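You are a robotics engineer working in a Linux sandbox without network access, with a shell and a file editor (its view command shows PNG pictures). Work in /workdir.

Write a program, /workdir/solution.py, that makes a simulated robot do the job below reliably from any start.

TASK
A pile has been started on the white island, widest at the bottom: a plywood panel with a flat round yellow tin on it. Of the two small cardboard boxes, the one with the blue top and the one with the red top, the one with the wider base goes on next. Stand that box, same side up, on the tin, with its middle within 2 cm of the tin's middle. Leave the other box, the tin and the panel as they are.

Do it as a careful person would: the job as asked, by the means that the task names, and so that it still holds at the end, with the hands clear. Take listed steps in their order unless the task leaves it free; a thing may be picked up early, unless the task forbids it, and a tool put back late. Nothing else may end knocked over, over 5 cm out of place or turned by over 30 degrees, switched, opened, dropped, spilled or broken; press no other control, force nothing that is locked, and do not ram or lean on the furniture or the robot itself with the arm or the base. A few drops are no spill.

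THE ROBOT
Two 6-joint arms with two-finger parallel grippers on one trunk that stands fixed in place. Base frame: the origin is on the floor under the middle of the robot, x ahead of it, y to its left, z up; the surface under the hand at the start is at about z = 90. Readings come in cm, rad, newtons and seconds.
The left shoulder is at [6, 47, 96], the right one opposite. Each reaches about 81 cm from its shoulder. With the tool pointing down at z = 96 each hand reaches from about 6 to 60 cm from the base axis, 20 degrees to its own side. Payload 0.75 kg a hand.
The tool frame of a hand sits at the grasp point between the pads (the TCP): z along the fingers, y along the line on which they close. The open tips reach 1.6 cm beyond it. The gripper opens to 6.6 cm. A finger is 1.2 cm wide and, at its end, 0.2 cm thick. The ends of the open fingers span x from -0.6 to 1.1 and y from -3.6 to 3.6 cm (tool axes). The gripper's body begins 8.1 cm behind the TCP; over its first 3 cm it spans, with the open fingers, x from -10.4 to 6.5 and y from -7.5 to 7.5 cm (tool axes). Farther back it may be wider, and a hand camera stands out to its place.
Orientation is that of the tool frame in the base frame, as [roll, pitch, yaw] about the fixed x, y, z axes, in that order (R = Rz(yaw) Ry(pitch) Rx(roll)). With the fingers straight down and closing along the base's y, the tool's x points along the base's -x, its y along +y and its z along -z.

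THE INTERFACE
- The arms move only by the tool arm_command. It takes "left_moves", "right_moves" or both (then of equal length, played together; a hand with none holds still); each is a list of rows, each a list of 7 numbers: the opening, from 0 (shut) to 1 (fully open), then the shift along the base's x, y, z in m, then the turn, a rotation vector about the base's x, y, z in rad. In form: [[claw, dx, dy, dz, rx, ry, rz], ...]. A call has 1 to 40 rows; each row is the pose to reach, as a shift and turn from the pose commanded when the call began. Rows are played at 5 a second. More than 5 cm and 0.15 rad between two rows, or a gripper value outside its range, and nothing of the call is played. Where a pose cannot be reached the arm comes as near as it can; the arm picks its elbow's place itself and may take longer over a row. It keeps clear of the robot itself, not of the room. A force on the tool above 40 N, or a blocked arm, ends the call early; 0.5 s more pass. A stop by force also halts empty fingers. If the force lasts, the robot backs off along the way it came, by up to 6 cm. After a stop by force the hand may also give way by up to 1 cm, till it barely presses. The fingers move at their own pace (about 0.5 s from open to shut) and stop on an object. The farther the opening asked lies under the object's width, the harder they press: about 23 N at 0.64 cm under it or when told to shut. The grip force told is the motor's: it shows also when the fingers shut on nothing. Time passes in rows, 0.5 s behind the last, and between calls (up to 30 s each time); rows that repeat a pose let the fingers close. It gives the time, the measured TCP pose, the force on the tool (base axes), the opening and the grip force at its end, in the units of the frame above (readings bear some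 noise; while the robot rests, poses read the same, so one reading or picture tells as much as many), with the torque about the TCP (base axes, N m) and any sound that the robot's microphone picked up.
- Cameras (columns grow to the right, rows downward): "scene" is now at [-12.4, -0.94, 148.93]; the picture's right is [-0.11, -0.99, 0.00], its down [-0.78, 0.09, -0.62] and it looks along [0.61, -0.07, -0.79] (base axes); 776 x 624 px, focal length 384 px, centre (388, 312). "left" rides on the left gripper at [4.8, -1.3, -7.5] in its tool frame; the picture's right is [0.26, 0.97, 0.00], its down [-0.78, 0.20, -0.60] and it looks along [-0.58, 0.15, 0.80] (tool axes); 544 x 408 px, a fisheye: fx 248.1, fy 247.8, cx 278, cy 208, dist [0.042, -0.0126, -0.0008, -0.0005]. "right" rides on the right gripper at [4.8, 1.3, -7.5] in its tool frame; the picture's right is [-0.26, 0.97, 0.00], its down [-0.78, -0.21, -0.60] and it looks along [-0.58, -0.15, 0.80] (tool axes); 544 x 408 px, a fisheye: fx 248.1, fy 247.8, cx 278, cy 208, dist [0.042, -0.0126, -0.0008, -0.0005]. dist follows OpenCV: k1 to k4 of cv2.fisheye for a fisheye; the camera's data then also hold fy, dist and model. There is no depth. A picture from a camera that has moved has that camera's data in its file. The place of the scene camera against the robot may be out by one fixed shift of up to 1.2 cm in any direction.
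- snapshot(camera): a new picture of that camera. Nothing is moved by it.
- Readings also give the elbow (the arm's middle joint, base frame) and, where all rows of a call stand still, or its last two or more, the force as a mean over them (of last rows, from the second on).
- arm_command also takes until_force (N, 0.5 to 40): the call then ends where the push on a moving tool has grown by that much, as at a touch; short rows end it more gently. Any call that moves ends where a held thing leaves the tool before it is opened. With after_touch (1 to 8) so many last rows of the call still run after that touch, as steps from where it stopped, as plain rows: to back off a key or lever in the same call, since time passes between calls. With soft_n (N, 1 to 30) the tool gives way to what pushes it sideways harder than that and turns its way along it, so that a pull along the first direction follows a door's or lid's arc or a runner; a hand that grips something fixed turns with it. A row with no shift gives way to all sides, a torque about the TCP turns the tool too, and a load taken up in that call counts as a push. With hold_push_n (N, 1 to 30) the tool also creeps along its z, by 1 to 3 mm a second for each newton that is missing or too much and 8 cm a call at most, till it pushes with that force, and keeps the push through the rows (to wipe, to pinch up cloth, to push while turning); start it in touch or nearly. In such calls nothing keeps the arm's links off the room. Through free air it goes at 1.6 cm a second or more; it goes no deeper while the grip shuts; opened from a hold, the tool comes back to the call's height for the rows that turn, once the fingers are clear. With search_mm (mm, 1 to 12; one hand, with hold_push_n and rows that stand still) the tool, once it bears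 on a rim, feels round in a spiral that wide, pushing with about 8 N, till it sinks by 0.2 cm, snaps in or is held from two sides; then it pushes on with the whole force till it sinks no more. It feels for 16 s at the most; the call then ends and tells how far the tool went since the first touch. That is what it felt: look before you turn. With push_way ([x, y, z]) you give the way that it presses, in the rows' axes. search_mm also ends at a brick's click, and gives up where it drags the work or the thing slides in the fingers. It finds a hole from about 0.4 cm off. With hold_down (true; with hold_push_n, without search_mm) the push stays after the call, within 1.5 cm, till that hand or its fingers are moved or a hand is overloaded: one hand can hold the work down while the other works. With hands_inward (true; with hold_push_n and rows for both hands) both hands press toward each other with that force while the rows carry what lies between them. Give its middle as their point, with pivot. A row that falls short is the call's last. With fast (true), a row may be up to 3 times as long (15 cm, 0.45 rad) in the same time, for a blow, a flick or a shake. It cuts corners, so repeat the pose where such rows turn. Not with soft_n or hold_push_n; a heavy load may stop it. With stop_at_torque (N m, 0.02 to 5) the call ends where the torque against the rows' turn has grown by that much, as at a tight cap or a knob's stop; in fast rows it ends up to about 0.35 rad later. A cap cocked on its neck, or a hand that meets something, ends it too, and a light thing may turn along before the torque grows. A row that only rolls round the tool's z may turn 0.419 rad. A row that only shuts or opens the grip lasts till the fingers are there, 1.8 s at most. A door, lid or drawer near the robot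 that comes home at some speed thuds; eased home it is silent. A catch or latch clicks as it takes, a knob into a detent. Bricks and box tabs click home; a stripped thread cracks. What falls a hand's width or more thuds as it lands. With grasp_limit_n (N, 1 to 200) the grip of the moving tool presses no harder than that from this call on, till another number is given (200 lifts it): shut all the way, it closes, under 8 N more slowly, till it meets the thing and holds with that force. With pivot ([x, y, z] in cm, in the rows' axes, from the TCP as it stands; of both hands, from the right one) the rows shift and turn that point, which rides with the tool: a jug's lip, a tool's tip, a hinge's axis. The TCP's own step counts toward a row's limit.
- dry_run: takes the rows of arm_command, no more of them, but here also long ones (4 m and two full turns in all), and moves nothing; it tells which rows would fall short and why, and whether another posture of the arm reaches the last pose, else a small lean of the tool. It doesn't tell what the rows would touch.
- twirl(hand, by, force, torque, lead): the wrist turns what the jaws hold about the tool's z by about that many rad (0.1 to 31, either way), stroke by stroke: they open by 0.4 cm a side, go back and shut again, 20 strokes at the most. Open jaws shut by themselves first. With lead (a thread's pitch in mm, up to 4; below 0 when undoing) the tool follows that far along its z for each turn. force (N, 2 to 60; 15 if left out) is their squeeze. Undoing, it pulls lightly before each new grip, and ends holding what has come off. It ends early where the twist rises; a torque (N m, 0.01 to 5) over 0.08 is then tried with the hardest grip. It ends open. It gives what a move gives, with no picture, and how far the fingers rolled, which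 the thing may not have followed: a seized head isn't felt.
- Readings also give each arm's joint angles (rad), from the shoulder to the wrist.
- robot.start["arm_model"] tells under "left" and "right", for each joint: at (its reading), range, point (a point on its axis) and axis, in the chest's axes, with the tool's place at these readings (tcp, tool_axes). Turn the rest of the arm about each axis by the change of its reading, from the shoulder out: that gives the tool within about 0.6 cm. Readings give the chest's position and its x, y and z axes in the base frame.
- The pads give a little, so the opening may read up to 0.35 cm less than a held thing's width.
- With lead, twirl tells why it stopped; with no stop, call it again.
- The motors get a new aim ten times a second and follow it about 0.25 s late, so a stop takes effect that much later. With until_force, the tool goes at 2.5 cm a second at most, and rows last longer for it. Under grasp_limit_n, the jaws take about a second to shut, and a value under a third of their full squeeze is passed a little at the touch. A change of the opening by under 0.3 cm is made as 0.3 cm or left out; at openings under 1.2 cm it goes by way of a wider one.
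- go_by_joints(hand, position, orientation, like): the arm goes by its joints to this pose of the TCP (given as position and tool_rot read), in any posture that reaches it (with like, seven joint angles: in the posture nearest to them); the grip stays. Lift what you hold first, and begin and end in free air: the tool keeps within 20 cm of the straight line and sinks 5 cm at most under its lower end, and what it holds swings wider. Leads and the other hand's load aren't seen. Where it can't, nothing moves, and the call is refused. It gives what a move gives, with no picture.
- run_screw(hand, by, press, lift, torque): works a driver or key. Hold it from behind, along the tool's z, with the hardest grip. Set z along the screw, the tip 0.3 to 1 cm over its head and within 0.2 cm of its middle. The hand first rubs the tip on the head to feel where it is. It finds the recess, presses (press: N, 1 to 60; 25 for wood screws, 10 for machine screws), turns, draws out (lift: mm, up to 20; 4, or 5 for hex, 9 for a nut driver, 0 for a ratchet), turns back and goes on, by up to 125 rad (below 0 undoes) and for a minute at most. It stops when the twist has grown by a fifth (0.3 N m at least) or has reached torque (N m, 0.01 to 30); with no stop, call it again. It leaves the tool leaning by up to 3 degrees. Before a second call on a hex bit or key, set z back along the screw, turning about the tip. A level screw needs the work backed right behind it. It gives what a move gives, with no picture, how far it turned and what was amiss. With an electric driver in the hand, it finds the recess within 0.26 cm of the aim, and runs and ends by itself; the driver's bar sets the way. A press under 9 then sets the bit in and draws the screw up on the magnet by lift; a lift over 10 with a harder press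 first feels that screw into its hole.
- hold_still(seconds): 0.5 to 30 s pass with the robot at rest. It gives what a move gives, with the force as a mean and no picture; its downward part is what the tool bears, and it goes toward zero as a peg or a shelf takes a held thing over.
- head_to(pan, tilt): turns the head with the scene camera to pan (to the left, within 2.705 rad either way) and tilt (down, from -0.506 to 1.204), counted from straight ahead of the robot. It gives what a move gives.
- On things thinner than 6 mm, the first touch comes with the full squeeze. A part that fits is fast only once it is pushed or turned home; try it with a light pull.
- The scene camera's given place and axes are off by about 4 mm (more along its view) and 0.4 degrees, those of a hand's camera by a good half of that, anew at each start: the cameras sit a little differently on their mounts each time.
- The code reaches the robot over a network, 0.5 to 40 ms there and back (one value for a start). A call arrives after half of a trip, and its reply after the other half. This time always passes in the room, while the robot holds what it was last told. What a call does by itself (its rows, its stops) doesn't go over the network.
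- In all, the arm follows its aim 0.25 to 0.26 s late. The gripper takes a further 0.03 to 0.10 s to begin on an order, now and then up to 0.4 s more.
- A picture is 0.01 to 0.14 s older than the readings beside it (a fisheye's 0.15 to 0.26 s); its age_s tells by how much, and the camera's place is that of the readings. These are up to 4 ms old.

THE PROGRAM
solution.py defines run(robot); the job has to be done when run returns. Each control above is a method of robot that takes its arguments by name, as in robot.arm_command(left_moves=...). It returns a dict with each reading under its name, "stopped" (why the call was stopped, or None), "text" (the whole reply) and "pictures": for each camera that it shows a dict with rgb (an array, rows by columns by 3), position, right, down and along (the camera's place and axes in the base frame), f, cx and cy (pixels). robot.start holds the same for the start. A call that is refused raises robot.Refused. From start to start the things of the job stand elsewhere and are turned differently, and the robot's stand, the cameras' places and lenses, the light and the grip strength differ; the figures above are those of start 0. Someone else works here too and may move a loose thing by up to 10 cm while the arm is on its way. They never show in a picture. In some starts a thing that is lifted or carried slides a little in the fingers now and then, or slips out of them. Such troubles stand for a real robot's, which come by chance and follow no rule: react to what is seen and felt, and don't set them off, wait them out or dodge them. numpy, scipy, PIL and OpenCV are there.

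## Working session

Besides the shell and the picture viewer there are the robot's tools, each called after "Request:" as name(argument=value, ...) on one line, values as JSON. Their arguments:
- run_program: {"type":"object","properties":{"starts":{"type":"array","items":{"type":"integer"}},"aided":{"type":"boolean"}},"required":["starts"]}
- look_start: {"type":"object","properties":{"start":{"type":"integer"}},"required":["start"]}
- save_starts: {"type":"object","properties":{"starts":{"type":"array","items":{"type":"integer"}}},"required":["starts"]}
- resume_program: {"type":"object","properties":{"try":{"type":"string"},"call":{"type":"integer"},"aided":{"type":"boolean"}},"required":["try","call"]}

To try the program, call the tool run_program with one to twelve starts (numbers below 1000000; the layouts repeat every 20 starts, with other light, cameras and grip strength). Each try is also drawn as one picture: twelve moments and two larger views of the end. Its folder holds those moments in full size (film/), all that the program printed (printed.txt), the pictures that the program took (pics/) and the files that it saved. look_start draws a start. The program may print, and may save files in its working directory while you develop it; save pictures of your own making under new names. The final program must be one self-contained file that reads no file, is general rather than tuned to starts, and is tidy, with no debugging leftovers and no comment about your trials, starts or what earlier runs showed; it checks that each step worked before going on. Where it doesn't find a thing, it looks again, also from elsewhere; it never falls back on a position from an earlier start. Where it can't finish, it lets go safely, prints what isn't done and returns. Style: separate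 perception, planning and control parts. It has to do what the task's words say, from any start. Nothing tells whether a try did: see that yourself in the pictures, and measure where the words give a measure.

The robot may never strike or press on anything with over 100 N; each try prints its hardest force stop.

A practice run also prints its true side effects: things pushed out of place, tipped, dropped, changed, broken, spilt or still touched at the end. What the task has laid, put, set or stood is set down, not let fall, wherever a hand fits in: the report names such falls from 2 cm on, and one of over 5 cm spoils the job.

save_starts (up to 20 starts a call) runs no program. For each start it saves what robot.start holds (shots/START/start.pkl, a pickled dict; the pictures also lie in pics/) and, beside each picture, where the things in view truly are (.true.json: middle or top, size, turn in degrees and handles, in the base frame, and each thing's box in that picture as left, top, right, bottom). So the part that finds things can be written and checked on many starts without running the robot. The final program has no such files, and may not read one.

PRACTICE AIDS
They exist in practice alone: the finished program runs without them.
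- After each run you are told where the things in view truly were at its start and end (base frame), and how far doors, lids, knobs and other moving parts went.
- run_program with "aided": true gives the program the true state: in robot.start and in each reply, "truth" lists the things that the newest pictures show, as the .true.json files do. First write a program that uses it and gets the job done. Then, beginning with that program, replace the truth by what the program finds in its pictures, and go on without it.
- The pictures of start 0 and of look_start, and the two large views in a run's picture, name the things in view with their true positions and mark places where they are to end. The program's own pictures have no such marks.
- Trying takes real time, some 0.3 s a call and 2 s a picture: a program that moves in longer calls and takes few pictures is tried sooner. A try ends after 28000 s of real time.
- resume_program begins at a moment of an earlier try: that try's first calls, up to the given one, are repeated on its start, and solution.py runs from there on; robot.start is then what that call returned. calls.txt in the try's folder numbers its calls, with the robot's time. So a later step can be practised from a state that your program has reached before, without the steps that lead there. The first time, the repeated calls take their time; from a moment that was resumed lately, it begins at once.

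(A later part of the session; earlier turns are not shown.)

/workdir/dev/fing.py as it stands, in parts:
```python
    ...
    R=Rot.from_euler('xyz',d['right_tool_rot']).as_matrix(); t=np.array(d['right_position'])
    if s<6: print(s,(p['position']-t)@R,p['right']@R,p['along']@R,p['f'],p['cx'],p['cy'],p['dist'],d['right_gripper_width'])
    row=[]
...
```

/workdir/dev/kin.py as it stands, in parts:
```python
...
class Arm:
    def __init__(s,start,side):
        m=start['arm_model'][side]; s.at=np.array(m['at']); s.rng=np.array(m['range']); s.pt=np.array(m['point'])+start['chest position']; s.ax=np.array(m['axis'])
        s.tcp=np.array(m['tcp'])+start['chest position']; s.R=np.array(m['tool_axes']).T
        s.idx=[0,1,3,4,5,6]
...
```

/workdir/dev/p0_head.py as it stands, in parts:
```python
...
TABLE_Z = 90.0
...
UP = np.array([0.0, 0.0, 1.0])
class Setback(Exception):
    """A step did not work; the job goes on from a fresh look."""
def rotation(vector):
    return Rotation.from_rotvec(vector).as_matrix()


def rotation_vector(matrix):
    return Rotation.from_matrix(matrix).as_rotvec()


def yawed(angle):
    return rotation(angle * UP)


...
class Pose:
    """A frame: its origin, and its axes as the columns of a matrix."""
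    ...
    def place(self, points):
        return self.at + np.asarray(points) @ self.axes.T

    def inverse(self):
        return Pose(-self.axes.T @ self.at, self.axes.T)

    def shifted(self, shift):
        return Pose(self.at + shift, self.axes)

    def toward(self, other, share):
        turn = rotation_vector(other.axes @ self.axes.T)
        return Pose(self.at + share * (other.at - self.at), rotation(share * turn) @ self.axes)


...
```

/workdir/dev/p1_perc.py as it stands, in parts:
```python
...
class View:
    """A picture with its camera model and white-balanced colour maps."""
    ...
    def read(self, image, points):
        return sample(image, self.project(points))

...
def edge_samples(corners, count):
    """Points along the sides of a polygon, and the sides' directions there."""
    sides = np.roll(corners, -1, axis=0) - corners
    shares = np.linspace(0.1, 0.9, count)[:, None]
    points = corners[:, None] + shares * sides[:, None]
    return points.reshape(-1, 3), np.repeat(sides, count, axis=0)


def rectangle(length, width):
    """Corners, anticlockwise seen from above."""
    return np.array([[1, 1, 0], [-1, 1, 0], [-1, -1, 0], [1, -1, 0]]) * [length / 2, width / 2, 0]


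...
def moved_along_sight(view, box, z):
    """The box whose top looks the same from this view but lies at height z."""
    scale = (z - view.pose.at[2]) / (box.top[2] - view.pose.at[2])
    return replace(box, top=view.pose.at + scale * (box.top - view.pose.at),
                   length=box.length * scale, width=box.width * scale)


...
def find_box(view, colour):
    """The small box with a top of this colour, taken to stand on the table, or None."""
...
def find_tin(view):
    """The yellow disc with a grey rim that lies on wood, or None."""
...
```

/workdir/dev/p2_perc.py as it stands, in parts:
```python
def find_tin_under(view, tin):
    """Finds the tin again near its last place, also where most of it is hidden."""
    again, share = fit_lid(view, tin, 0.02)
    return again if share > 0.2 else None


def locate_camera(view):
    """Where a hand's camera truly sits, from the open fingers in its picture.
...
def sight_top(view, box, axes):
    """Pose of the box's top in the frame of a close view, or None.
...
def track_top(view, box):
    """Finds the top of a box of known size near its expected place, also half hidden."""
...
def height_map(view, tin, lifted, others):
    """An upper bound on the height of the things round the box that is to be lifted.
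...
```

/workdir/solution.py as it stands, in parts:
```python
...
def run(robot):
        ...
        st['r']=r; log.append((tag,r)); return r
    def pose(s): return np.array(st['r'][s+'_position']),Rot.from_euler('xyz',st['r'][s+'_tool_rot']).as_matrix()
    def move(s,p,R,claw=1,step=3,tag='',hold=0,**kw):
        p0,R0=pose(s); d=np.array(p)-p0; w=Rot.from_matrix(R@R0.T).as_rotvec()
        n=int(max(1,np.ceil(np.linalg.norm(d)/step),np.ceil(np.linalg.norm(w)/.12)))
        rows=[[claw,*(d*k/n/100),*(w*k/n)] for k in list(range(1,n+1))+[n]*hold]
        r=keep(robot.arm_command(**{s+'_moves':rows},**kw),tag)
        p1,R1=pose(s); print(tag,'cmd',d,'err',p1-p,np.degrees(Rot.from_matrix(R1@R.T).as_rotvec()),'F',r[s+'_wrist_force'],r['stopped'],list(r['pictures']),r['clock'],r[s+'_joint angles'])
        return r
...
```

View /workdir/dev/g.png

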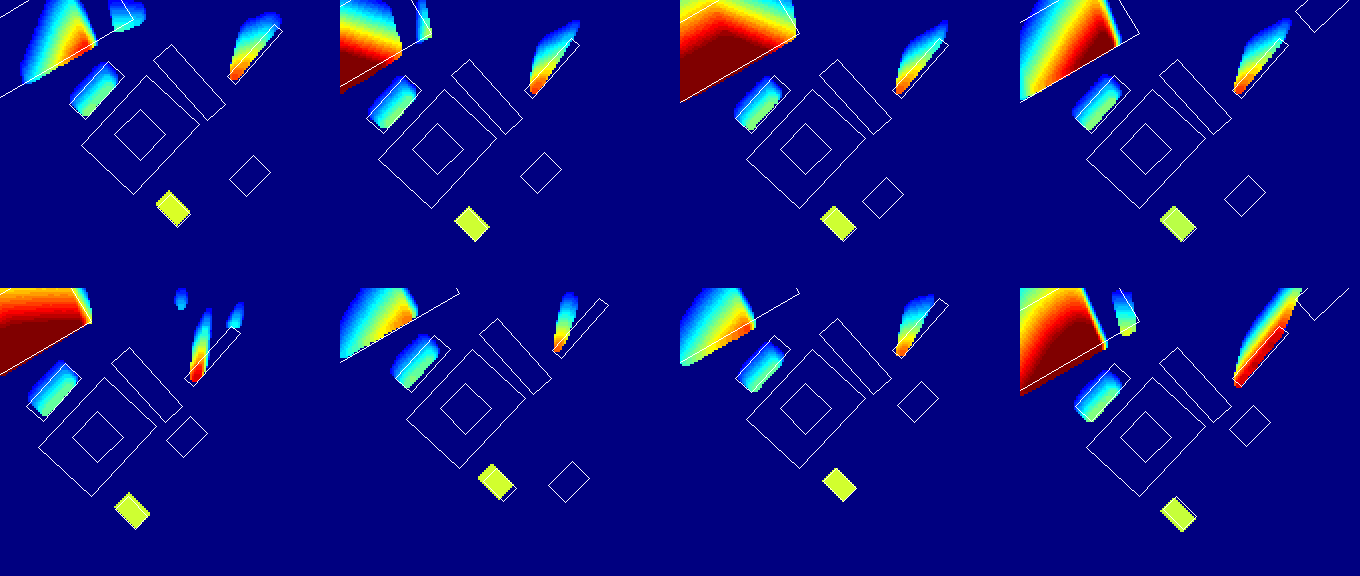

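```bash
cd /workdir; cat > dev/p3_plan.py <<'E'
# ------------------------------------------------------------------ planning

GRIP_POINT = np.array([0.28, 0.0, 1.2])   # middle of the pads, tool frame
TIP_POINT = np.array([-0.2, 0.0, 1.66])   # lowest corner of the leaning fingertips
MAX_OPENING = 6.6
TRAVEL_Z = 112.0
CARRY_GAP = 1.8          # under the carried box
TIN_GAP = 2.2            # under the box as it comes over the tin
TIN_ZONE = 13.0          # within this distance of the tin the box is above its lid
WANTED_CLEARANCE = 4.0
LEAST_CLEARANCE = 0.7
LEANS = np.radians([14, 20, 26, 32, 37, 42])
TURNS = np.radians([0, -15, 15, -30, 30, -45, 45, -60, 60, -80, 80])

# Points on the outside of the open hand, tool frame.
HAND_POINTS = np.array(
    [[x, s * y, z] for s in (-1, 1) for x, y, z in
     ((0.3, 3.6, 1.6), (-1, 4.6, -1), (1.3, 4.6, -1), (-2, 5.8, -4), (2, 5.8, -4))]
    + [[x, y, z] for x in (-3, 0, 3) for y in np.linspace(-7.5, 7.5, 7) for z in (-8.1, -11.1)]
    + [[x, y, z] for x in (-10.4, -7, 6.5) for y in (-2.5, 0, 2.5) for z in (-8.1, -11.1)]
    + [[x, y, z] for x in (-5, 5) for y in (-4, 4) for z in (-15, -19, -23)])


class Kinematics:
    """Joint-level model of one arm."""

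    def __init__(self, model, chest):
        limits = np.array(model["range"], float)
        self.moving = limits[:, 1] > limits[:, 0]
        self.limits = limits[self.moving]
        self.rest = np.array(model["at"])[self.moving]
        self.points = chest.place(model["point"])[self.moving]
        axes = np.array(model["axis"])[self.moving] @ chest.axes.T
        self.axes = axes / np.linalg.norm(axes, axis=1, keepdims=True)
        self.tool = chest * Pose(np.array(model["tcp"]), np.array(model["tool_axes"]).T)
        self.shoulder = self.points[1]

    def forward(self, joints):
        """Tool pose and Jacobian; a radian counts as 20 cm."""
        turns = rotation(self.axes * (joints - self.rest)[:, None])
        link = Pose(np.zeros(3), np.eye(3))
        points, axes = [], []
        for point, axis, turn in zip(self.points, self.axes, turns):
            points.append(link.place(point))
            axes.append(link.axes @ axis)
            link = link * Pose(point - turn @ point, turn)
        tool = link * self.tool
        return tool, np.hstack([np.cross(axes, tool.at - points), 20 * np.array(axes)]).T

    def solve(self, target, joints):
        """Joint angles for the target near the given ones, or None."""
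        for _ in range(14):
            tool, jacobian = self.forward(joints)
            error = np.concatenate([target.at - tool.at, 20 * rotation_vector(target.axes @ tool.axes.T)])
            if np.linalg.norm(error) < 0.1:
                return joints
            step = jacobian.T @ np.linalg.solve(jacobian @ jacobian.T + 0.2 * np.eye(6), error)
            joints = np.clip(joints + step / max(1, abs(step).max() / 0.5),
                             self.limits[:, 0] + 0.06, self.limits[:, 1] - 0.06)
        return None

    def follow(self, poses, joints):
        """Joint angles at the end of a path and the worst strain on it, or None."""
        worst = 0.0
        for pose in poses:
            joints = self.solve(pose, joints)
            if joints is None:
                return None
            worst = max(worst, self.strain(joints))
        return joints, worst

    def strain(self, joints):
        """Grows as the arm nears a joint limit or a stretched-out posture."""
        room = np.minimum(joints - self.limits[:, 0], self.limits[:, 1] - joints).min()
        freedom = np.linalg.svd(self.forward(joints)[1], compute_uv=False)[-1]
        return 3 * max(0, 1 - room / 0.4) ** 2 + 12 * max(0, 1 - freedom / 8) ** 2


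class Clearance:
    """Distance to the nearest standing thing."""

    def __init__(self, heights):
        levels = np.arange(0, 26, MAP_STEP)
        self.field = ndimage.distance_transform_edt(levels >= heights[..., None]) * MAP_STEP

    def of(self, points):
        cells = (points - [WORK_X[0], WORK_Y[0], TABLE_Z]) / MAP_STEP
        return ndimage.map_coordinates(self.field, np.moveaxis(cells, -1, 0), order=1, mode="nearest")

    def cost(self, poses, points):
        """How closely these points, riding on each of the poses, pass by things."""
        placed = np.array([pose.place(points) for pose in poses])
        gaps = self.of(placed).min(axis=1)
        if gaps.min() < LEAST_CLEARANCE or placed[..., 2].min() < TABLE_Z + 0.8:
            return np.inf
        shortfall = np.maximum(WANTED_CLEARANCE - gaps, 0) ** 2
        return 0.5 * shortfall.max() + shortfall.mean()


@dataclass
class Plan:
    side: str
    box: Box             # its yaw is the way that the fingers lean
    grasp: Pose          # the tool in the frame of the box's top
    route: list          # poses of the box's top, the last one over the tin
    cost: float


def spaced(poses, stride, turn):
    """The path through these poses in even steps, without its start."""
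    steps = []
    for start, end in zip(poses, poses[1:]):
        angle = np.linalg.norm(rotation_vector(end.axes @ start.axes.T))
        count = int(np.ceil(max(np.linalg.norm(end.at - start.at) / stride, angle / turn, 1)))
        steps += [start.toward(end, (k + 1) / count) for k in range(count)]
    return steps


def grasp_pose(box, lean):
    """The tool across the box's short side, its camera uppermost."""
    along = np.array([np.sin(lean), 0, -np.cos(lean)])
    upper = np.array([np.cos(lean), 0, np.sin(lean)])
    axes = np.column_stack([upper, np.cross(along, upper), along])
    return Pose(-min(0.45 * box.height, 2.4) * UP - axes @ GRIP_POINT, axes)


def at_height(pose, z):
    return pose.shifted((z - pose.at[2]) * UP)


def load_points(box, grasp):
    """Points on the hand and on the box in it, in the frame of the box's top."""
    rim = rectangle(box.length, box.width)
    rim = np.vstack([rim, edge_samples(rim, 3)[0]])
    return np.vstack([grasp.place(HAND_POINTS), rim, rim - box.height * UP])


def routes(start, box, tin, yaw, highest):
    """Ways for the box from its pose to above the tin, with what their length costs."""
    goal = Pose(tin.top + (box.height + TIN_GAP) * UP, yawed(yaw))
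    start = Pose(start.at, yawed(np.arctan2(start.axes[1, 0], start.axes[0, 0])))
    low = max(TABLE_Z + BOARD_HEIGHT, start.at[2] - box.height) + CARRY_GAP + box.height
    way = (goal.at - start.at) * [1, 1, 0]
    aside = np.cross(UP, way) / max(np.linalg.norm(way), 1e-6)
    for z, extra in ((low, 0), (max(low, highest + CARRY_GAP + box.height), 6)):
        for offset in (0, -3, 3, -6, 6, -10, 10):
            for share, turned in ((0.05, 0.0), (0.05, 1.0), (0.35, 0.5), (0.35, 1.0)):
                via = Pose(start.at + share * way + offset * aside, start.toward(goal, turned).axes)
                corners = [at_height(pose, z) for pose in (start, via, goal)]
                path = corners[:1] + spaced(corners, 2.0, 0.12)
                length = sum(np.linalg.norm(b.at - a.at) for a, b in zip(corners, corners[1:]))
                yield [over_pile(pose, goal) for pose in path] + [goal], extra + 0.1 * length + 0.1 * turned


def over_pile(pose, goal):
    """The pose, raised as it nears the tin."""
    beyond = max(np.linalg.norm((pose.at - goal.at)[:2]) - TIN_ZONE, 0)
    return at_height(pose, max(pose.at[2], goal.at[2] - 0.5 * beyond))


def plan_route(arm, joints, start, box, grasp, tin, yaw, clearance):
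    """The cheapest route that the arm can follow and its cost, or None."""
    points = load_points(box, grasp)
    rated = [(cost + clearance.cost(route, points), route)
             for route, cost in routes(start, box, tin, yaw, TABLE_Z + 10)]
    for cost, route in sorted(rated, key=lambda option: option[0])[:6]:
        if np.isfinite(cost) and arm.follow([pose * grasp for pose in route[::2] + route[-1:]], joints):
            return route, cost
    return None


def place_options(arm, joints, start, box, grasp, tin, clearance):
    """Yaws at which the box can be stood on the tin, cheapest first, with their costs."""
    options = []
    for turn in TURNS:
        placed = Pose(tin.top + box.height * UP, yawed(box.yaw + turn))
        tools = [(placed * grasp).shifted(rise * UP) for rise in (0, 5)]
        halfway = (start * grasp).toward(tools[0], 0.5)
        reached = arm.follow([halfway, *tools], joints)
        if reached:
            options.append((reached[1] + 0.6 * abs(turn) + clearance.cost(tools, HAND_POINTS), box.yaw + turn))
    return sorted(option for option in options if np.isfinite(option[0]))


def plan_job(arms, postures, box, tin, clearance):
    """Chooses the arm, the grasp and the route; None if there is no way."""
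    drafts = []
    for side, arm in arms.items():
        here = arm.forward(postures[side])[0]
        for turned in (box, replace(box, yaw=box.yaw + np.pi)):
            for lean in LEANS:
                grasp = grasp_pose(box, lean)
                tool = turned.pose * grasp
                came = arm.follow(spaced([here, at_height(tool, TRAVEL_Z)], 15, 0.6), postures[side])
                down = came and arm.follow([tool.shifted(6 * UP), tool], came[0])
                if not down:
                    continue
                cost = (down[1] + 4 * abs(lean - np.radians(30))
                        + clearance.cost([tool.shifted(rise * UP) for rise in range(0, 14, 2)], HAND_POINTS))
                if np.isfinite(cost):
                    for more, yaw in place_options(arm, down[0], turned.pose, turned, grasp, tin, clearance)[:2]:
                        drafts.append((cost + more, side, down[0], turned, grasp, yaw))
    plans = []
    for cost, side, joints, turned, grasp, yaw in sorted(drafts, key=lambda draft: draft[0]):
        found = plan_route(arms[side], joints, turned.pose, turned, grasp, tin, yaw, clearance)
        if found:
            plans.append(Plan(side, turned, grasp, found[0], cost + found[1]))
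        if len(plans) == 4:
            break
    return min(plans, key=lambda plan: plan.cost, default=None)


E
cat > dev/t3.py <<'E'
import pickle,json,time,sys
exec(''.join(open(f'dev/{n}.py').read() for n in ('p0_head','p1_perc','p2_perc','p3_plan')))
np.set_printoptions(precision=2,suppress=True,linewidth=170)
for s in range(20):
    d=pickle.load(open(f'shots/{s}/start.pkl','rb')); t0=time.time()
    v=View(d['pictures']['scene']); b=find_box(v,'blue'); o=find_box(v,'red'); tin=find_tin(v); cl=Clearance(height_map(v,tin,b,[o]))
    chest=Pose(np.array(d['chest position']),np.array(d['chest axes']).T)
    arms={k:Kinematics(d['arm_model'][k],chest) for k in ('left','right')}
    post={k:np.array(d[k+'_joint angles'])[a.moving] for k,a in arms.items()}
    p=plan_job(arms,post,b,tin,cl)
    if p is None: print(s,None); continue
    a=arms[p.side]; q=a.follow(spaced([a.forward(post[p.side])[0],p.box.pose*p.grasp]+[r*p.grasp for r in p.route],10,.4),post[p.side])[0]
    pts=load_points(b,p.grasp); gaps=[cl.of(r.place(pts)).min() for r in p.route]
    print(s,p.side,'head %.0f lean %.0f end %.0f cost %.1f'%(np.degrees(p.box.yaw),np.degrees(np.arcsin(p.grasp.axes[0,2])),np.degrees(np.arctan2(*p.route[-1].axes[1::-1,0])),p.cost),q,'sv %.1f'%np.linalg.svd(a.forward(q)[1])[1][-1],'gap %.1f %.1f z %.1f'%(gaps[0],min(gaps),p.route[0].at[2]),len(p.route),'%.1fs'%(time.time()-t0))
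E
python3 dev/t3.py
```

```text
0 right head 135 lean 32 end 90 cost 3.0 [1.16 0.44 1.29 0.28 0.91 2.61] sv 7.4 gap 8.2 4.8 z 98.8 14 1.0s
1 right head 135 lean 32 end 105 cost 3.6 [1.01 0.45 1.26 0.46 1.07 2.16] sv 7.4 gap 12.8 6.0 z 98.8 17 1.2s
2 right head 135 lean 42 end 90 cost 4.7 [1.19 0.59 1.11 0.36 0.77 2.59] sv 6.3 gap 7.5 5.6 z 98.7 16 1.1s
3 right head 135 lean 37 end 90 cost 5.1 [1.12 0.55 1.14 0.35 0.88 2.55] sv 6.7 gap 6.9 4.9 z 98.9 20 1.2s
4 right head 135 lean 32 end 90 cost 3.2 [1.17 0.46 1.26 0.27 0.92 2.63] sv 7.3 gap 5.7 5.7 z 99.0 15 1.0s
5 right head 135 lean 37 end 90 cost 9.2 [1.03 0.55 1.13 0.41 0.92 2.43] sv 6.6 gap 1.2 1.2 z 98.9 17 1.0s
6 right head 135 lean 32 end 90 cost 3.6 [1.17 0.46 1.25 0.26 0.92 2.63] sv 7.3 gap 10.0 5.0 z 98.8 17 1.0s
7 right head 135 lean 37 end 90 cost 3.4 [1.02 0.51 1.21 0.42 0.9  2.41] sv 6.9 gap 3.9 3.9 z 99.0 13 0.9s
8 right head 135 lean 32 end 90 cost 15.5 [1.2  0.72 0.81 0.21 1.09 2.73] sv 4.9 gap 2.1 2.1 z 98.8 15 0.7s
9 right head 135 lean 42 end 90 cost 4.6 [1.19 0.61 1.07 0.36 0.79 2.59] sv 6.2 gap 7.2 6.3 z 98.9 15 1.0s
10 right head 135 lean 32 end 105 cost 2.8 [1.03 0.43 1.3  0.46 1.05 2.17] sv 7.5 gap 9.8 6.3 z 98.8 14 1.1s
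11 right head 135 lean 37 end 90 cost 4.9 [1.02 0.57 1.11 0.4  0.93 2.44] sv 6.5 gap 8.1 4.7 z 98.8 19 1.2s
12 right head 135 lean 32 end 90 cost 3.6 [1.15 0.45 1.28 0.28 0.92 2.6 ] sv 7.4 gap 7.8 5.9 z 98.7 17 1.4s
13 right head 136 lean 32 end 91 cost 5.1 [1.04 0.55 1.11 0.33 1.02 2.49] sv 6.6 gap 3.3 3.3 z 98.6 23 1.5s
14 right head 316 lean 26 end 36 cost 6.4 [ 1.37  0.58  1.02 -0.33  1.22 -2.33] sv 6.2 gap 5.7 3.7 z 98.7 27 1.5s
15 right head 135 lean 37 end 90 cost 4.0 [1.03 0.53 1.17 0.4  0.91 2.44] sv 6.8 gap 5.8 5.6 z 98.9 16 1.3s
16 right head 135 lean 32 end 90 cost 5.2 [1.16 0.44 1.29 0.27 0.91 2.62] sv 7.4 gap 3.5 3.5 z 99.0 23 1.4s
17 right head 135 lean 37 end 90 cost 3.0 [1.02 0.53 1.18 0.41 0.91 2.42] sv 6.8 gap 4.5 4.2 z 98.9 11 1.2s
18 right head 135 lean 32 end 90 cost 2.8 [1.16 0.43 1.3  0.28 0.91 2.61] sv 7.5 gap 5.4 4.6 z 98.7 13 1.4s
19 right head 136 lean 37 end 91 cost 4.8 [1.12 0.59 1.07 0.34 0.92 2.55] sv 6.4 gap 8.2 4.0 z 98.9 19 1.5s
```

```bash
cd /workdir; python3 - <<'E'
s=open('dev/p3_plan.py').read()
s=s.replace('''    def cost(self, poses, points):
        """How closely these points, riding on each of the poses, pass by things."""
        placed = np.array([pose.place(points) for pose in poses])
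        gaps = self.of(placed).min(axis=1)
        if gaps.min() < LEAST_CLEARANCE or''','''    def cost(self, poses, points, least=LEAST_CLEARANCE):
        """How closely these points, riding on each of the poses, pass by things."""
        placed = np.array([pose.place(points) for pose in poses])
        gaps = self.of(placed).min(axis=1)
        if gaps.min() < least or''')
s=s.replace('''    rated = [(cost + clearance.cost(route, points), route)''','''    least = min(LEAST_CLEARANCE, 0.8 * clearance.of(start.place(points)).min())
    rated = [(cost + clearance.cost(route, points, least), route)''')
open('dev/p3_plan.py','w').write(s)
E
cat > dev/p4_ctl.py <<'E'
# ------------------------------------------------------------------- control

OPEN, SHUT = 1.0, 0.0
GRIP_FORCE = 14.0
TOUCH_FORCE = 10.0
PARKED = {"left": np.array([20.0, 35.0, 117.0]), "right": np.array([20.0, -35.0, 117.0])}
FINGERS_DOWN = np.diag([-1.0, 1.0, -1.0])
HEAD_AIMS = ((0.0, 1.03), (-0.4, 0.9), (0.4, 0.9), (0.0, 1.2))
PLACE_TOLERANCE = 1.3
ATTEMPTS = 7


def DEBUG(*a):
    print('   #', *a)


class Rig:
    """The robot with its newest readings."""

    def __init__(self, robot):
        self.robot = robot
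        self.readings = dict(robot.start)

    def call(self, name, **arguments):
        reply = getattr(self.robot, name)(**arguments)
        self.readings.update(reply)
        return reply

    def picture(self, camera):
        return self.robot.snapshot(camera=camera)["pictures"][camera]

    def scene(self):
        return View(self.picture("scene"))


class Hand:
    """One arm with its gripper and camera."""

    def __init__(self, rig, side):
        self.rig, self.side = rig, side
        start = rig.robot.start
        chest = Pose(np.array(start["chest position"]), np.array(start["chest axes"]).T)
        self.arm = Kinematics(start["arm_model"][side], chest)
        self.claw = OPEN
        view = View(start["pictures"][side])
        self.white = view.white
        self.nominal_mount = view.pose = self.pose.inverse() * view.pose
        self.mount, self.mount_seen = locate_camera(view)

    def reading(self, name):
        return self.rig.readings[f"{self.side}_{name}"]

    @property
    def pose(self):
        return Pose(np.array(self.reading("position")),
                    Rotation.from_euler("xyz", self.reading("tool_rot")).as_matrix())

    @property
    def joints(self):
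        return np.array(self.reading("joint angles"))[self.arm.moving]

    def view(self):
        """A picture from the hand's camera, in the tool frame."""
        view = View(self.rig.picture(self.side), self.white)
        if self.claw == OPEN and self.mount_seen < 0.85:
            view.pose = self.nominal_mount
            self.mount, self.mount_seen = max(locate_camera(view), (self.mount, self.mount_seen),
                                              key=lambda fit: fit[1])
        view.pose = self.mount
        return view

    def move(self, *poses, stride=2.5, rest=0, **options):
        """Moves through the poses; returns why it was stopped, or None."""
        origin = self.pose
        steps = spaced([origin, *poses], stride, 0.04 * stride + 0.02)
        steps += steps[-1:] * rest
        for first in range(0, len(steps), 40):
            chunk = steps[first:first + 40]
            rows = [[self.claw, *((step.at - origin.at) / 100).tolist(),
                     *rotation_vector(step.axes @ origin.axes.T).tolist()] for step in chunk]
            stopped = self.rig.call("arm_command", **{f"{self.side}_moves": rows}, **options)["stopped"]
            DEBUG('move', self.side, len(rows), 'to', chunk[-1].at, 'err', self.pose.at - chunk[-1].at, 'F', self.reading('wrist_force'), 'w', self.reading('gripper_width'), self.reading('grip_force'), 't', self.rig.readings['clock'], stopped or '')
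            if stopped:
                return stopped
            origin = chunk[-1]
        return None

    def go(self, *poses, **options):
        stopped = self.move(*poses, **options)
        if stopped:
            raise Setback(f"the {self.side} arm was stopped: {stopped}")

    def settle(self, target, weights, tolerance, tries=4):
        """Nudges the tool on until the joints' friction lets it rest at the target."""
        for _ in range(tries):
            if np.linalg.norm(weights @ (target.at - self.pose.at)) < tolerance:
                return
            self.go(target, rest=1)

    def set_claw(self, claw, **options):
        self.claw = claw
        self.move(self.pose, rest=4, **options)

    def park(self):
        """Up out of whatever the fingers are in, then aside."""
        home = Pose(PARKED[self.side], FINGERS_DOWN)
        if np.linalg.norm(self.pose.at - home.at) < 3:
            return
        if self.pose.at[2] < TRAVEL_Z - 6:
            self.move(self.pose.shifted(4.5 * UP), stride=1.0)
        pose = self.pose
        inward = (self.arm.shoulder - pose.at) * [1, 1, 0]
        for share in np.arange(0, 0.5, 0.05):
            high = at_height(pose.shifted(share * inward), max(pose.at[2], TRAVEL_Z))
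            reached = self.arm.follow(spaced([pose, high], 5, 1), self.joints)
            if reached and reached[1] < 4:
                break
        self.go(high, home, stride=3.5)


@dataclass
class Scene:
    box: Box
    other: Box
    tin: Tin
    clearance: Clearance


class Job:
    def __init__(self, robot):
        self.rig = Rig(robot)
        self.hands = {side: Hand(self.rig, side) for side in PARKED}
        self.scene = None
        self.skew = {}

    def survey(self):
        """With both hands out of the way, finds the boxes and the tin."""
        for hand in self.hands.values():
            hand.park()
        for pan, tilt in HEAD_AIMS:
            self.rig.call("head_to", pan=pan, tilt=tilt)
            view = self.rig.scene()
            found = self.find_again(view) if self.scene else self.find_first(view)
            if found:
                box, other, tin = found
                DEBUG('survey', box, other, tin)
                self.scene = Scene(box, other, tin, Clearance(height_map(view, tin, box, [other])))
                return
        raise Setback("the two boxes and the tin were not all found")

    @staticmethod
    def find_first(view):
        boxes, tin = [find_box(view, colour) for colour in ("blue", "red")], find_tin(view)
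        if None in boxes or tin is None:
            return None
        other, box = sorted(boxes, key=lambda b: b.base_area)
        print(f"The {box.colour} box has the wider base: {box.length:.1f} x {box.width:.1f} cm "
              f"against {other.length:.1f} x {other.width:.1f} cm.")
        return box, other, tin

    def find_again(self, view):
        known = self.scene
        box = find_box(view, known.box.colour)
        if box is None:
            return None
        tin = find_tin(view)
        lid = tin or find_tin_under(view, known.tin) or known.tin
        on_tin = moved_along_sight(view, box, lid.top[2] + known.box.height)
        if tin is None and np.linalg.norm((on_tin.top - lid.top)[:2]) < lid.radius:
            box = on_tin
        else:
            box = moved_along_sight(view, box, TABLE_Z + known.box.height)
        DEBUG('again', box, tin, lid)
        return replace(known.box, top=box.top, yaw=box.yaw), find_box(view, known.other.colour) or known.other, lid

    def offset_from_tin(self):
        return np.linalg.norm((self.scene.box.top - self.scene.tin.top)[:2])

    def sight(self, hand, box, grasp):
        seen = sight_top(hand.view(), box, grasp.axes.T)
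        if seen is None:
            raise Setback("the hand's camera does not see the box where it should be")
        return seen

    def close_in(self, hand, plan):
        """Steers the open fingers down round the box by the hand's camera."""
        box, grasp = plan.box, plan.grasp
        gate = 0.7 - grasp.place(TIP_POINT)[2]
        aim = grasp.place(GRIP_POINT)
        for step in range(24):
            seen = self.sight(hand, box, grasp)
            tool = seen.inverse()
            along, across, rise = tool.place(GRIP_POINT) - aim
            twist = np.degrees(rotation_vector(tool.axes @ grasp.axes.T))
            read = hand.pose * seen
            DEBUG('sight %.2f %.2f %.2f' % (along, across, rise), twist, 'box by arm', read.at, np.degrees(rotation_vector(box.pose.axes.T @ read.axes)))
            if np.hypot(along, across) > 4 or abs(twist[2]) > 25:
                raise Setback("the box has been moved")
            square = abs(across) < 0.13 and abs(along) < 0.6 and abs(twist[2]) < 2 and abs(twist[0]) < 2.5
            if rise > gate + 0.5:
                next_rise = max(gate, 0.45 * (rise - gate) + gate - 1.0)
            elif rise > gate - 0.9:
                next_rise = rise - 1.5 if square else gate
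            elif rise > 0.35:
                next_rise = max(0, rise - 1.5)
            else:
                return seen
            wanted = grasp.shifted(next_rise * UP)
            axes = box.pose.axes
            target = Pose(hand.pose.at + axes @ (wanted.at - tool.at),
                          axes @ wanted.axes @ tool.axes.T @ axes.T @ hand.pose.axes)
            hand.go(target, stride=0.5 if rise < gate + 3 else 1.5, rest=1)
            if next_rise == gate:
                hand.settle(target, np.diag([0.2, 1, 0.2]) @ axes.T, 0.08)
        raise Setback("the fingers could not be lined up with the box")

    def pick(self, hand, plan):
        above = at_height(plan.box.pose * plan.grasp, TRAVEL_Z)
        hand.go(above, stride=3.5)
        hand.go(above.shifted(-5 * UP), rest=1)
        self.close_in(hand, plan)
        hand.set_claw(SHUT, grasp_limit_n=GRIP_FORCE)
        if abs(hand.reading("gripper_width") - plan.box.width) > 0.8:
            raise Setback("the fingers did not close on the box")
        return self.sight(hand, plan.box, plan.grasp)

    def carry(self, hand, plan, held):
        box = plan.box
        grip = box.pose.inverse() * hand.pose
        DEBUG('held', held.inverse().at, np.degrees(rotation_vector(held.inverse().axes @ plan.grasp.axes.T)))
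        hand.go(plan.route[0] * grip, stride=1.0)
        now = self.sight(hand, box, plan.grasp)
        DEBUG('lifted', (held.inverse() * now).at, np.degrees(rotation_vector((held.inverse() * now).axes)))
        hand.go(*[pose * grip for pose in plan.route[1:]], stride=2.2)
        hand.settle(plan.route[-1] * grip, np.eye(3), 0.4)
        now = self.sight(hand, box, plan.grasp)
        DEBUG('over', (held.inverse() * now).at, np.degrees(rotation_vector((held.inverse() * now).axes)))
        goal = plan.route[-1]
        view = self.rig.scene()
        b = track_top(view, replace(box, top=goal.at, yaw=np.arctan2(goal.axes[1, 0], goal.axes[0, 0])))
        DEBUG('track', b, find_tin_under(view, self.scene.tin))
        shift = (goal.at - b.top) if b else np.zeros(3)
        hand.go(hand.pose.shifted(shift - 1.0 * UP), stride=0.5)
        hand.move(hand.pose.shifted(-3.0 * UP), stride=0.3, until_force=TOUCH_FORCE)
        DEBUG('touch at', (hand.pose * grip.inverse()).at[2] - box.height)
        now = self.sight(hand, box, plan.grasp)
        DEBUG('down', (held.inverse() * now).at, np.degrees(rotation_vector((held.inverse() * now).axes)))
        view = self.rig.scene()
        b = track_top(view, replace(box, top=goal.at - TIN_GAP * UP, yaw=np.arctan2(goal.axes[1, 0], goal.axes[0, 0])))
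        DEBUG('track', b, find_tin_under(view, self.scene.tin))
        hand.set_claw(OPEN)
        now = self.sight(hand, box, plan.grasp)
        DEBUG('free', (held.inverse() * now).at, np.degrees(rotation_vector((held.inverse() * now).axes)))

    def attempt(self):
        """True once the box is seen standing in the middle of the tin."""
        self.survey()
        scene = self.scene
        if self.offset_from_tin() < PLACE_TOLERANCE:
            return True
        plan = plan_job({side: hand.arm for side, hand in self.hands.items()},
                        {side: hand.joints for side, hand in self.hands.items()},
                        scene.box, scene.tin, scene.clearance)
        if plan is None:
            raise Setback("neither arm has a free way from the box to the tin")
        DEBUG('plan', plan.side, np.degrees([plan.box.yaw, np.arcsin(plan.grasp.axes[0, 2])]), plan.cost)
        hand = self.hands[plan.side]
        try:
            self.carry(hand, plan, self.pick(hand, plan))
        finally:
            if hand.claw == SHUT:
                hand.set_claw(OPEN)
        return False


def run(robot):
    np.set_printoptions(precision=2, suppress=True, linewidth=200)
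    job = Job(robot)
    for _ in range(3):
        try:
            if job.attempt():
                print(f"Done: the box stands on the tin, {job.offset_from_tin():.1f} cm from its middle.")
                return
        except Setback as why:
            print(f"Trying again: {why}.")
    print("Not done.")
E
cat > dev/build.sh <<'E'
cd /workdir; cat dev/p0_head.py dev/p1_perc.py dev/p2_perc.py dev/p3_plan.py dev/p4_ctl.py > solution.py
python3 -c "import ast;ast.parse(open('solution.py').read())"
E
sh dev/build.sh
cat >> solution.py <<'E'


_pic = Rig.picture
def _picture(self, camera):
    r = self.robot.snapshot(camera=camera)
    for t in r.get('truth', []):
        if 'screw' in t['name']: DEBUG('   truth', t['centre'], t['yaw'], t['tilt'], t['foot_top_z'])
    return r['pictures'][camera]
Rig.picture = _picture
E
```

```text
(no output)
```

Request:
run_program(starts=[0], aided=true)

```text
start 0: the program ran to its end; ended at 70 s after 71 calls; force stops 0; side effects: none; picture: runs/003_start0/film.png
truly, at the start (base frame, cm): 16 mm screw box middle [15.0, -11.7, 92.5], turned -45.0 degrees; wax tin middle [24.7, 8.5, 92.2], turned -135.0 degrees; staple gun lever middle [45.9, -21.0, 103.0], turned to -0.0 degrees (shut 0.0, open 22.0); staple gun middle [44.9, -20.1, 95.5], turned -132.0 degrees; plywood back middle [24.7, 8.5, 90.6], turned -43.0 degrees; plywood cleat middle [37.8, -3.9, 90.9], turned -138.0 degrees; moisture meter switch middle [33.1, 21.8, 94.1], turned to 0.0 degrees (shut 0.0, open 90.0); moisture meter middle [35.9, 19.3, 91.4], turned -132.0 degrees; cover cap box middle [5.7, 0.0, 94.2], turned -135.0 degrees; clamp carton middle [51.1, 31.8, 95.5], turned -60.0 degrees; cordless drill middle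 [72.1, 0.0, 99.6], turned 41.0 degrees; oak rail middle [64.0, -39.2, 90.9], turned -47.0 degrees
truly, at the end (base frame, cm): 16 mm screw box middle [26.4, 9.1, 95.6], turned -89.0 degrees; wax tin middle [24.7, 8.5, 92.2], turned -135.0 degrees; moisture meter switch middle [33.1, 21.8, 94.1], turned to 0.0 degrees (shut 0.0, open 90.0); staple gun lever middle [45.9, -21.0, 103.0], turned to -0.0 degrees (shut 0.0, open 22.0); moisture meter middle [35.9, 19.3, 91.4], turned -132.0 degrees; staple gun middle [44.9, -20.1, 95.5], turned -132.0 degrees; plywood back middle [24.7, 8.5, 90.6], turned -43.0 degrees; clamp carton middle [51.1, 31.8, 95.5], turned -60.0 degrees; cover cap box middle [5.7, 0.0, 94.2], turned -135.0 degrees; plywood cleat middle [37.8, -3.9, 90.9], turned -138.0 degrees
truly, parts that move: staple gun lever turns from 0 (shut) to 22 (open) degrees: -0 at the start, -0 to -0 on the way, -0 at the end; moisture meter switch turns from 0 (shut) to 90 (open) degrees: 0 at the start, 0 to 0 on the way, 0 at the end
 #    truth [25.6, 8.6, 95.6] -88.0 0 [93.1, 98.2]
   # track Box(colour='blue', top=array([ 24.36,   7.91, 100.4 ]), yaw=np.float64(1.619925632045325), length=np.float64(8.389873894879624), width=np.float64(5.996774884719661), height=np.float64(5.000000000000003)) Tin(top=array([25.18,  8.31, 93.2 ]), radius=np.float64(3.9823461205377515))
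   # move right 3 to [26.62  7.88 97.15] err [-0.29 -0.17  1.  ] F [-10.3, -20.2, -5.0] w 5.9 13.0 t 60.3 
   # move right 10 to [26.33  7.71 95.15] err [0.23 0.32 2.93] F [-4.3, -8.1, -4.9] w 5.9 13.3 t 61.7 stopped in row 4 (right hand): the force on the tool changed by as much as was asked; the commanded pose now lies on the row's line, as far along as the tool got
   # touch at 95.26941828816575
   #    truth [26.5, 9.2, 95.6] -89.0 0 [93.1, 98.1]
   # down [-0.16  0.03 -2.21] [-0.22 -0.53  0.  ]
   #    truth [26.5, 9.2, 95.6] -89.0 0 [93.1, 98.1]
   # track Box(colour='blue', top=array([27.04,  9.06, 98.2 ]), yaw=np.float64(1.6107961955247365), length=np.float64(8.389873894879624), width=np.float64(5.996774884719661), height=np.float64(5.000000000000003)) Tin(top=array([25.23,  8.31, 93.2 ]), radius=np.float64(4.055135609258921))
   # move right 5 to [26.56  8.03 98.08] err [-0.08 -0.16  0.29] F [-8.6, -18.1, -5.0] w 6.59 0.1 t 63.6 
   #    truth [26.4, 9.1, 95.6] -89.0 0 [93.1, 98.1]
   # free [-0.05 -0.07 -2.44] [-0.35 -1.68 -0.37]
   # move right 5 to [ 26.48   7.87 102.87] err [ 0.1   0.14 -0.57] F [-8.8, -16.3, -8.6] w 6.59 0.0 t 65.2 
   # move right 15 to [ 20. -35. 117.] err [0.54 0.5  1.6 ] F [7.6, 7.7, 11.1] w 6.59 0.0 t 68.7 
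   #    truth [26.4, 9.1, 95.6] -89.0 0 [93.1, 98.1]
   # again Box(colour='blue', top=array([25.83,  8.96, 98.2 ]), yaw=np.float64(1.588073778769962), length=np.float64(8.283758244749514), width=np.float64(7.972198824910907), height=np.float64(5.900000000000004)) None Tin(top=array([25.31,  8.4 , 93.2 ]), radius=np.float64(4.097040407659626))
   # survey Box(colour='blue', top=array([25.83,  8.96, 98.2 ]), yaw=np.float64(1.588073778769962), length=np.float64(8.389873894879624), width=np.float64(5.996774884719661), height=np.float64(5.000000000000003)) Box(colour='red', top=array([ 6.3 , -0.07, 98.2 ]), yaw=np.float64(0.7878263678532108), length=np.float64(6.950847840856006), width=np.float64(4.518410773980206), height=np.float64(8.200000000000006)) Tin(top=array([25.31,  8.4 , 93.2 ]), radius=np.float64(4.097040407659626))
Done: the box stands on the tin, 0.8 cm from its middle.
```

```bash
cd /workdir; cut -c1-170 runs/003_start0/printed.txt | grep -v truth | head -60; ls runs/003_start0/pics | grep scene.png
```

```text
   # move left 10 to [ 20.  35. 117.] err [ 0.   -0.11  0.71] F [4.4, -5.7, 7.1] w 6.59 0.2 t 2.8 
   # move right 8 to [ 20. -35. 117.] err [0.35 0.39 0.57] F [7.9, 7.4, 10.5] w 6.59 0.0 t 4.9 
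The blue box has the wider base: 8.4 x 6.0 cm against 6.9 x 4.5 cm.
   # survey Box(colour='blue', top=array([ 15.49, -11.77,  95.  ]), yaw=np.float64(2.356204910462769), length=np.float64(8.389873894879624), width=np.float64(5.9967748847
   # plan right [135.  32.] 2.981168336941176
   # move right 7 to [ 16.11 -12.39 112.  ] err [-0.13 -0.86 -0.1 ] F [-2.9, -6.2, -2.2] w 6.59 0.1 t 9.1 
   # move right 3 to [ 16.11 -12.39 107.  ] err [-0.12  0.3   0.24] F [1.2, 1.9, 7.5] w 6.59 0.1 t 10.2 
   # sight 0.89 -0.84 14.33 [-3.16 -3.12 -0.5 ] box by arm [ 15.39 -13.53  94.42] [2.94 2.74 0.06]
   # move right 6 to [ 16.03 -13.24 100.39] err [0.08 0.17 0.13] F [1.2, 0.9, 6.3] w 6.59 0.0 t 12.0 
   # sight 0.01 -0.28 7.50 [-0.33 -0.25 -0.61] box by arm [ 15.29 -13.08  94.4 ] [2.96 2.7  0.53]
   # move right 4 to [ 15.93 -13.26  97.38] err [0.09 0.02 0.  ] F [2.2, 1.2, 7.2] w 6.59 0.1 t 13.4 
   # sight -0.17 -0.18 4.32 [ 0.57  0.83 -0.3 ] box by arm [ 15.14 -12.81  94.4 ] [2.31 1.91 0.75]
   # move right 3 to [ 15.78 -13.26  96.64] err [-0.09  0.06 -0.02] F [2.4, 2.2, 7.8] w 6.59 0.0 t 14.6 
   # sight 0.05 0.04 3.53 [-0.26  0.02  0.14] box by arm [ 15.11 -12.72  94.44] [2.75 1.89 0.82]
   # move right 5 to [ 15.76 -13.21  95.12] err [-0.11 -0.01 -0.02] F [2.1, 0.9, 7.3] w 6.59 0.0 t 16.2 
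   # sight -0.01 0.08 2.02 [-0.42  0.42  0.25] box by arm [ 15.07 -12.59  94.42] [2.91 1.5  0.93]
   # move right 5 to [ 15.71 -13.16  93.59] err [ 0.05 -0.03 -0.02] F [1.4, 1.8, 5.5] w 6.59 0.1 t 17.8 
   # sight -0.12 -0.05 0.44 [ 0.4  -1.37 -0.29] box by arm [ 14.99 -12.45  94.48] [2.88 2.89 0.98]
   # move right 2 to [ 15.62 -13.12  93.15] err [0.08 0.03 0.07] F [0.6, -0.4, 7.4] w 6.59 0.0 t 18.8 
   # sight -0.04 -0.09 0.10 [-0.01 -0.39 -0.24] box by arm [ 14.97 -12.42  94.45] [2.87 3.08 1.  ]
   # move right 5 to [ 15.7  -13.09  93.22] err [-0.03  0.   -0.05] F [-1.1, -4.2, 6.4] w 5.9 13.3 t 20.8 
   # held [-0.9   0.   -1.37] [-0.05 -0.76 -0.32]
   # move right 4 to [ 15.67 -13.09  96.97] err [-0.18 -0.37 -1.82] F [0.9, 0.1, -13.3] w 5.9 13.1 t 22.1 
   # lifted [ 0.01  0.01 -0.  ] [-0.18  0.06  0.02]
   # move right 14 to [24.39  7.26 98.57] err [ 0.08 -0.09  0.54] F [-8.2, -22.4, -9.2] w 5.9 12.8 t 25.5 
   # move right 2 to [24.39  7.26 98.57] err [-0.1   0.07  0.11] F [-8.4, -16.9, -4.6] w 5.9 13.2 t 26.4 
   # over [ 0.02 -0.01 -0.03] [0.66 0.16 0.21]
   # track Box(colour='blue', top=array([ 25.  ,   8.63, 100.4 ]), yaw=np.float64(1.5834567252737068), length=np.float64(8.389873894879624), width=np.float64(5.9967748847
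   # move right 3 to [24.49  7.02 97.68] err [-0.03  0.32  0.47] F [2.4, 3.7, 4.5] w 5.9 13.2 t 27.7 
   # move right 10 to [24.46  7.34 95.15] err [0.02 0.09 0.96] F [-6.0, -11.5, -5.0] w 5.9 12.9 t 30.4 stopped in row 10 (right hand): the force on the tool changed by as
   # touch at 92.96172591920133
   # down [0.1  0.03 0.01] [-0.69  2.89 -0.27]
   # track Box(colour='blue', top=array([25.05,  8.57, 98.2 ]), yaw=np.float64(1.5927819430432895), length=np.float64(8.389873894879624), width=np.float64(5.9967748847196
   # move right 5 to [24.48  7.43 96.11] err [-0.11 -0.22  0.01] F [-7.3, -13.9, -4.6] w 6.59 0.0 t 32.3 
   # free [ 0.24  0.05 -0.03] [-3.1   1.21 -0.54]
   # move right 5 to [ 24.37   7.21 100.62] err [ 0.19  0.15 -1.25] F [-3.4, -7.6, -8.2] w 6.59 0.1 t 33.9 
   # move right 16 to [ 20. -35. 117.] err [0.53 0.48 2.27] F [8.0, 7.5, 11.6] w 6.59 0.1 t 37.7 
   # again Box(colour='blue', top=array([23.73,  8.51, 98.2 ]), yaw=np.float64(1.594674449113498), length=np.float64(8.232986884904003), width=np.float64(7.82675319382230
   # survey Box(colour='blue', top=array([23.73,  8.51, 98.2 ]), yaw=np.float64(1.594674449113498), length=np.float64(8.389873894879624), width=np.float64(5.9967748847196
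   # plan right [91.37 32.  ] 0.583589680163444
   # move right 13 to [ 23.75   7.63 112.  ] err [-0.44 -0.35 -0.48] F [-9.1, -24.1, -12.1] w 6.59 0.0 t 43.1 
   # move right 3 to [ 23.75   7.63 107.  ] err [-0.04  0.53 -1.91] F [11.2, 27.5, 7.6] w 6.59 0.1 t 44.2 
   # sight 0.73 0.95 9.19 [ 0.98 -2.58  1.62] box by arm [24.63  7.77 97.33] [-0.04  4.16 -1.44]
   # move right 4 to [ 24.64   7.49 101.05] err [-0.16 -0.13  0.28] F [9.3, 23.5, 4.9] w 6.59 0.1 t 45.6 
   # sight 0.01 0.09 5.34 [0.15 0.59 0.11] box by arm [24.61  8.   97.32] [-0.55  3.05 -1.3 ]
   # move right 5 to [24.57  7.34 99.57] err [ 0.11 -0.11 -0.18] F [10.3, 23.9, 3.8] w 6.59 0.1 t 47.2 
   # move right 2 to [24.57  7.34 99.57] err [ 0.11 -0.12 -0.16] F [5.6, 12.7, -2.2] w 6.59 0.0 t 48.1 
   # move right 2 to [24.57  7.34 99.57] err [-0.03 -0.09 -0.03] F [-0.5, -1.9, -7.3] w 6.59 0.1 t 49.0 
   # sight -0.11 -0.02 3.50 [-0.04  1.07 -0.25] box by arm [24.54  8.14 97.37] [-0.56  2.11 -1.18]
   # move right 5 to [24.52  7.34 98.02] err [-0.09  0.16  0.51] F [8.4, 21.2, 3.6] w 6.59 0.1 t 50.6 
   # sight 0.12 0.01 2.54 [-0.19 -0.44 -0.41] box by arm [24.45  8.21 97.35] [-0.3   2.25 -0.98]
   # move right 4 to [24.45  7.38 97.04] err [-0.05 -0.14  0.48] F [6.4, 16.5, 3.3] w 6.59 0.0 t 52.0 
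   # sight -0.14 0.01 1.53 [ 0.19 -1.13  0.01] box by arm [24.4   8.27 97.34] [-0.49  2.77 -0.87]
   # move right 4 to [24.41  7.4  96.04] err [ 0.16 -0.13  1.31] F [-3.5, -7.8, 1.2] w 6.59 0.1 t 53.4 
   # sight -0.14 -0.16 1.37 [-0.52 -1.26  0.13] box by arm [24.41  8.31 97.33] [-0.53  2.94 -0.94]
   # move right 4 to [24.42  7.43 96.  ] err [ 0.02 -0.04  0.05] F [-3.5, -10.7, 1.4] w 6.59 0.0 t 54.8 
   # sight -0.05 -0.02 -0.07 [-0.55 -2.07 -0.31] box by arm [24.41  8.46 97.45] [-0.1   4.85 -0.38]
   # move right 5 to [24.44  7.39 96.05] err [-0.01  0.   -0.01] F [-3.5, -11.3, 0.0] w 5.9 13.4 t 56.6 
   # held [-0.96  0.01 -1.46] [-0.55 -2.18 -0.36]
   # move right 3 to [24.43  7.39 98.24] err [-0.08 -0.25 -1.48] F [-6.4, -18.6, -8.3] w 5.9 12.8 t 57.8 
000_scene.png
005_scene.png
031_scene.png
035_scene.png
042_scene.png
069_scene.png
073_scene.png
080_scene.png
```

```bash
cd /workdir; cut -c1-170 runs/003_start0/printed.txt | grep -n "" | sed -n '38,50p;78,92p' | grep -v "track\|survey\|again"; cat > dev/crop.py <<'E'
import sys,json,numpy as np
from PIL import Image,ImageDraw
# usage: crop.py x y z half files...
c=np.array(list(map(float,sys.argv[1:4]))); h=int(sys.argv[4]); fs=sys.argv[5:]; n=min(len(fs),4); S=380
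W=Image.new('RGB',(S*n,S*((len(fs)+n-1)//n)))
for i,f in enumerate(fs):
    p=json.load(open(f[:-4]+'.json')); im=Image.open(f).convert('RGB')
    if 'scene' in f:
        q=(c-p['position'])@np.c_[p['right'],p['down'],p['along']]; u=q[:2]/q[2]*p['f']+[p['cx'],p['cy']]
        im=im.crop((int(u[0])-h,int(u[1])-h,int(u[0])+h,int(u[1])+h)).resize((S,S),Image.BICUBIC)
    else: im=im.resize((S,S*3//4),Image.BICUBIC)
    ImageDraw.Draw(im).text((3,3),f[5:],fill=(255,0,255)); W.paste(im,(S*(i%n),S*(i//n)))
W.save('dev/g.png')
E
ls runs/003_start0/pics | grep png | tr '\n' ' '; P=runs/003_start0/pics; python3 dev/crop.py 24.7 8.5 96 70 $P/031_scene.png $P/035_scene.png $P/042_scene.png $P/069_scene.png $P/030_right.png $P/034_right.png $P/065_right.png $P/068_right.png
```

```text
38:   # over [ 0.02 -0.01 -0.03] [0.66 0.16 0.21]
39:   #    truth [24.1, 8.6, 98.2] -89.0 3 [95.5, 101.0]
41:   # move right 3 to [24.49  7.02 97.68] err [-0.03  0.32  0.47] F [2.4, 3.7, 4.5] w 5.9 13.2 t 27.7 
42:   # move right 10 to [24.46  7.34 95.15] err [0.02 0.09 0.96] F [-6.0, -11.5, -5.0] w 5.9 12.9 t 30.4 stopped in row 10 (right hand): the force on the tool changed by as
43:   # touch at 92.96172591920133
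44:   #    truth [24.4, 8.7, 95.7] -89.0 2 [93.1, 98.3]
45:   # down [0.1  0.03 0.01] [-0.69  2.89 -0.27]
46:   #    truth [24.4, 8.7, 95.7] -89.0 2 [93.1, 98.3]
48:   # move right 5 to [24.48  7.43 96.11] err [-0.11 -0.22  0.01] F [-7.3, -13.9, -4.6] w 6.59 0.0 t 32.3 
49:   #    truth [24.3, 8.7, 95.6] -89.0 0 [93.1, 98.1]
50:   # free [ 0.24  0.05 -0.03] [-3.1   1.21 -0.54]
78:   # move right 4 to [24.42  7.43 96.  ] err [ 0.02 -0.04  0.05] F [-3.5, -10.7, 1.4] w 6.59 0.0 t 54.8 
79:   #    truth [24.3, 8.7, 95.6] -89.0 0 [93.1, 98.1]
80:   # sight -0.05 -0.02 -0.07 [-0.55 -2.07 -0.31] box by arm [24.41  8.46 97.45] [-0.1   4.85 -0.38]
81:   # move right 5 to [24.44  7.39 96.05] err [-0.01  0.   -0.01] F [-3.5, -11.3, 0.0] w 5.9 13.4 t 56.6 
82:   #    truth [24.3, 8.7, 95.6] -89.0 0 [93.1, 98.1]
83:   # held [-0.96  0.01 -1.46] [-0.55 -2.18 -0.36]
84:   # move right 3 to [24.43  7.39 98.24] err [-0.08 -0.25 -1.48] F [-6.4, -18.6, -8.3] w 5.9 12.8 t 57.8 
85:   #    truth [24.1, 8.5, 96.3] -88.0 2 [93.7, 99.0]
86:   # lifted [-0.01  0.   -0.01] [ 0.16 -0.28 -0.01]
87:   # move right 3 to [25.9   7.21 98.24] err [-0.12  0.26 -0.09] F [-6.0, -11.5, -6.8] w 6.08 0.1 t 59.0 
88:   #    truth [25.6, 8.6, 95.6] -88.0 0 [93.1, 98.1]
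89:   # over [-0.07  0.04 -1.62] [-1.17 -1.96 -0.74]
90:   #    truth [25.6, 8.6, 95.6] -88.0 0 [93.1, 98.2]
92:   # move right 3 to [26.62  7.88 97.15] err [-0.29 -0.17  1.  ] F [-10.3, -20.2, -5.0] w 5.9 13.0 t 60.3 
000_left.png 000_right.png 000_scene.png 005_scene.png 008_right.png 011_right.png 013_right.png 015_right.png 017_right.png 020_right.png 022_right.png 024_right.png 026_right.png 030_right.png 031_scene.png 034_right.png 035_scene.png 037_right.png 042_scene.png 046_right.png 048_right.png 052_right.png 055_right.png 057_right.png 059_right.png 061_right.png 064_right.png 066_right.png 068_right.png 069_scene.png 072_right.png 073_scene.png 075_right.png 080_scene.png Traceback (most recent call last):
  File "/workdir/dev/crop.py", line 7, in <module>
    p=json.load(open(f[:-4]+'.json')); im=Image.open(f).convert('RGB')
                ~~~~^^^^^^^^^^^^^^^^
FileNotFoundError: [Errno 2] No such file or directory: 'runs/003_start0/pics/065_right.json'
```

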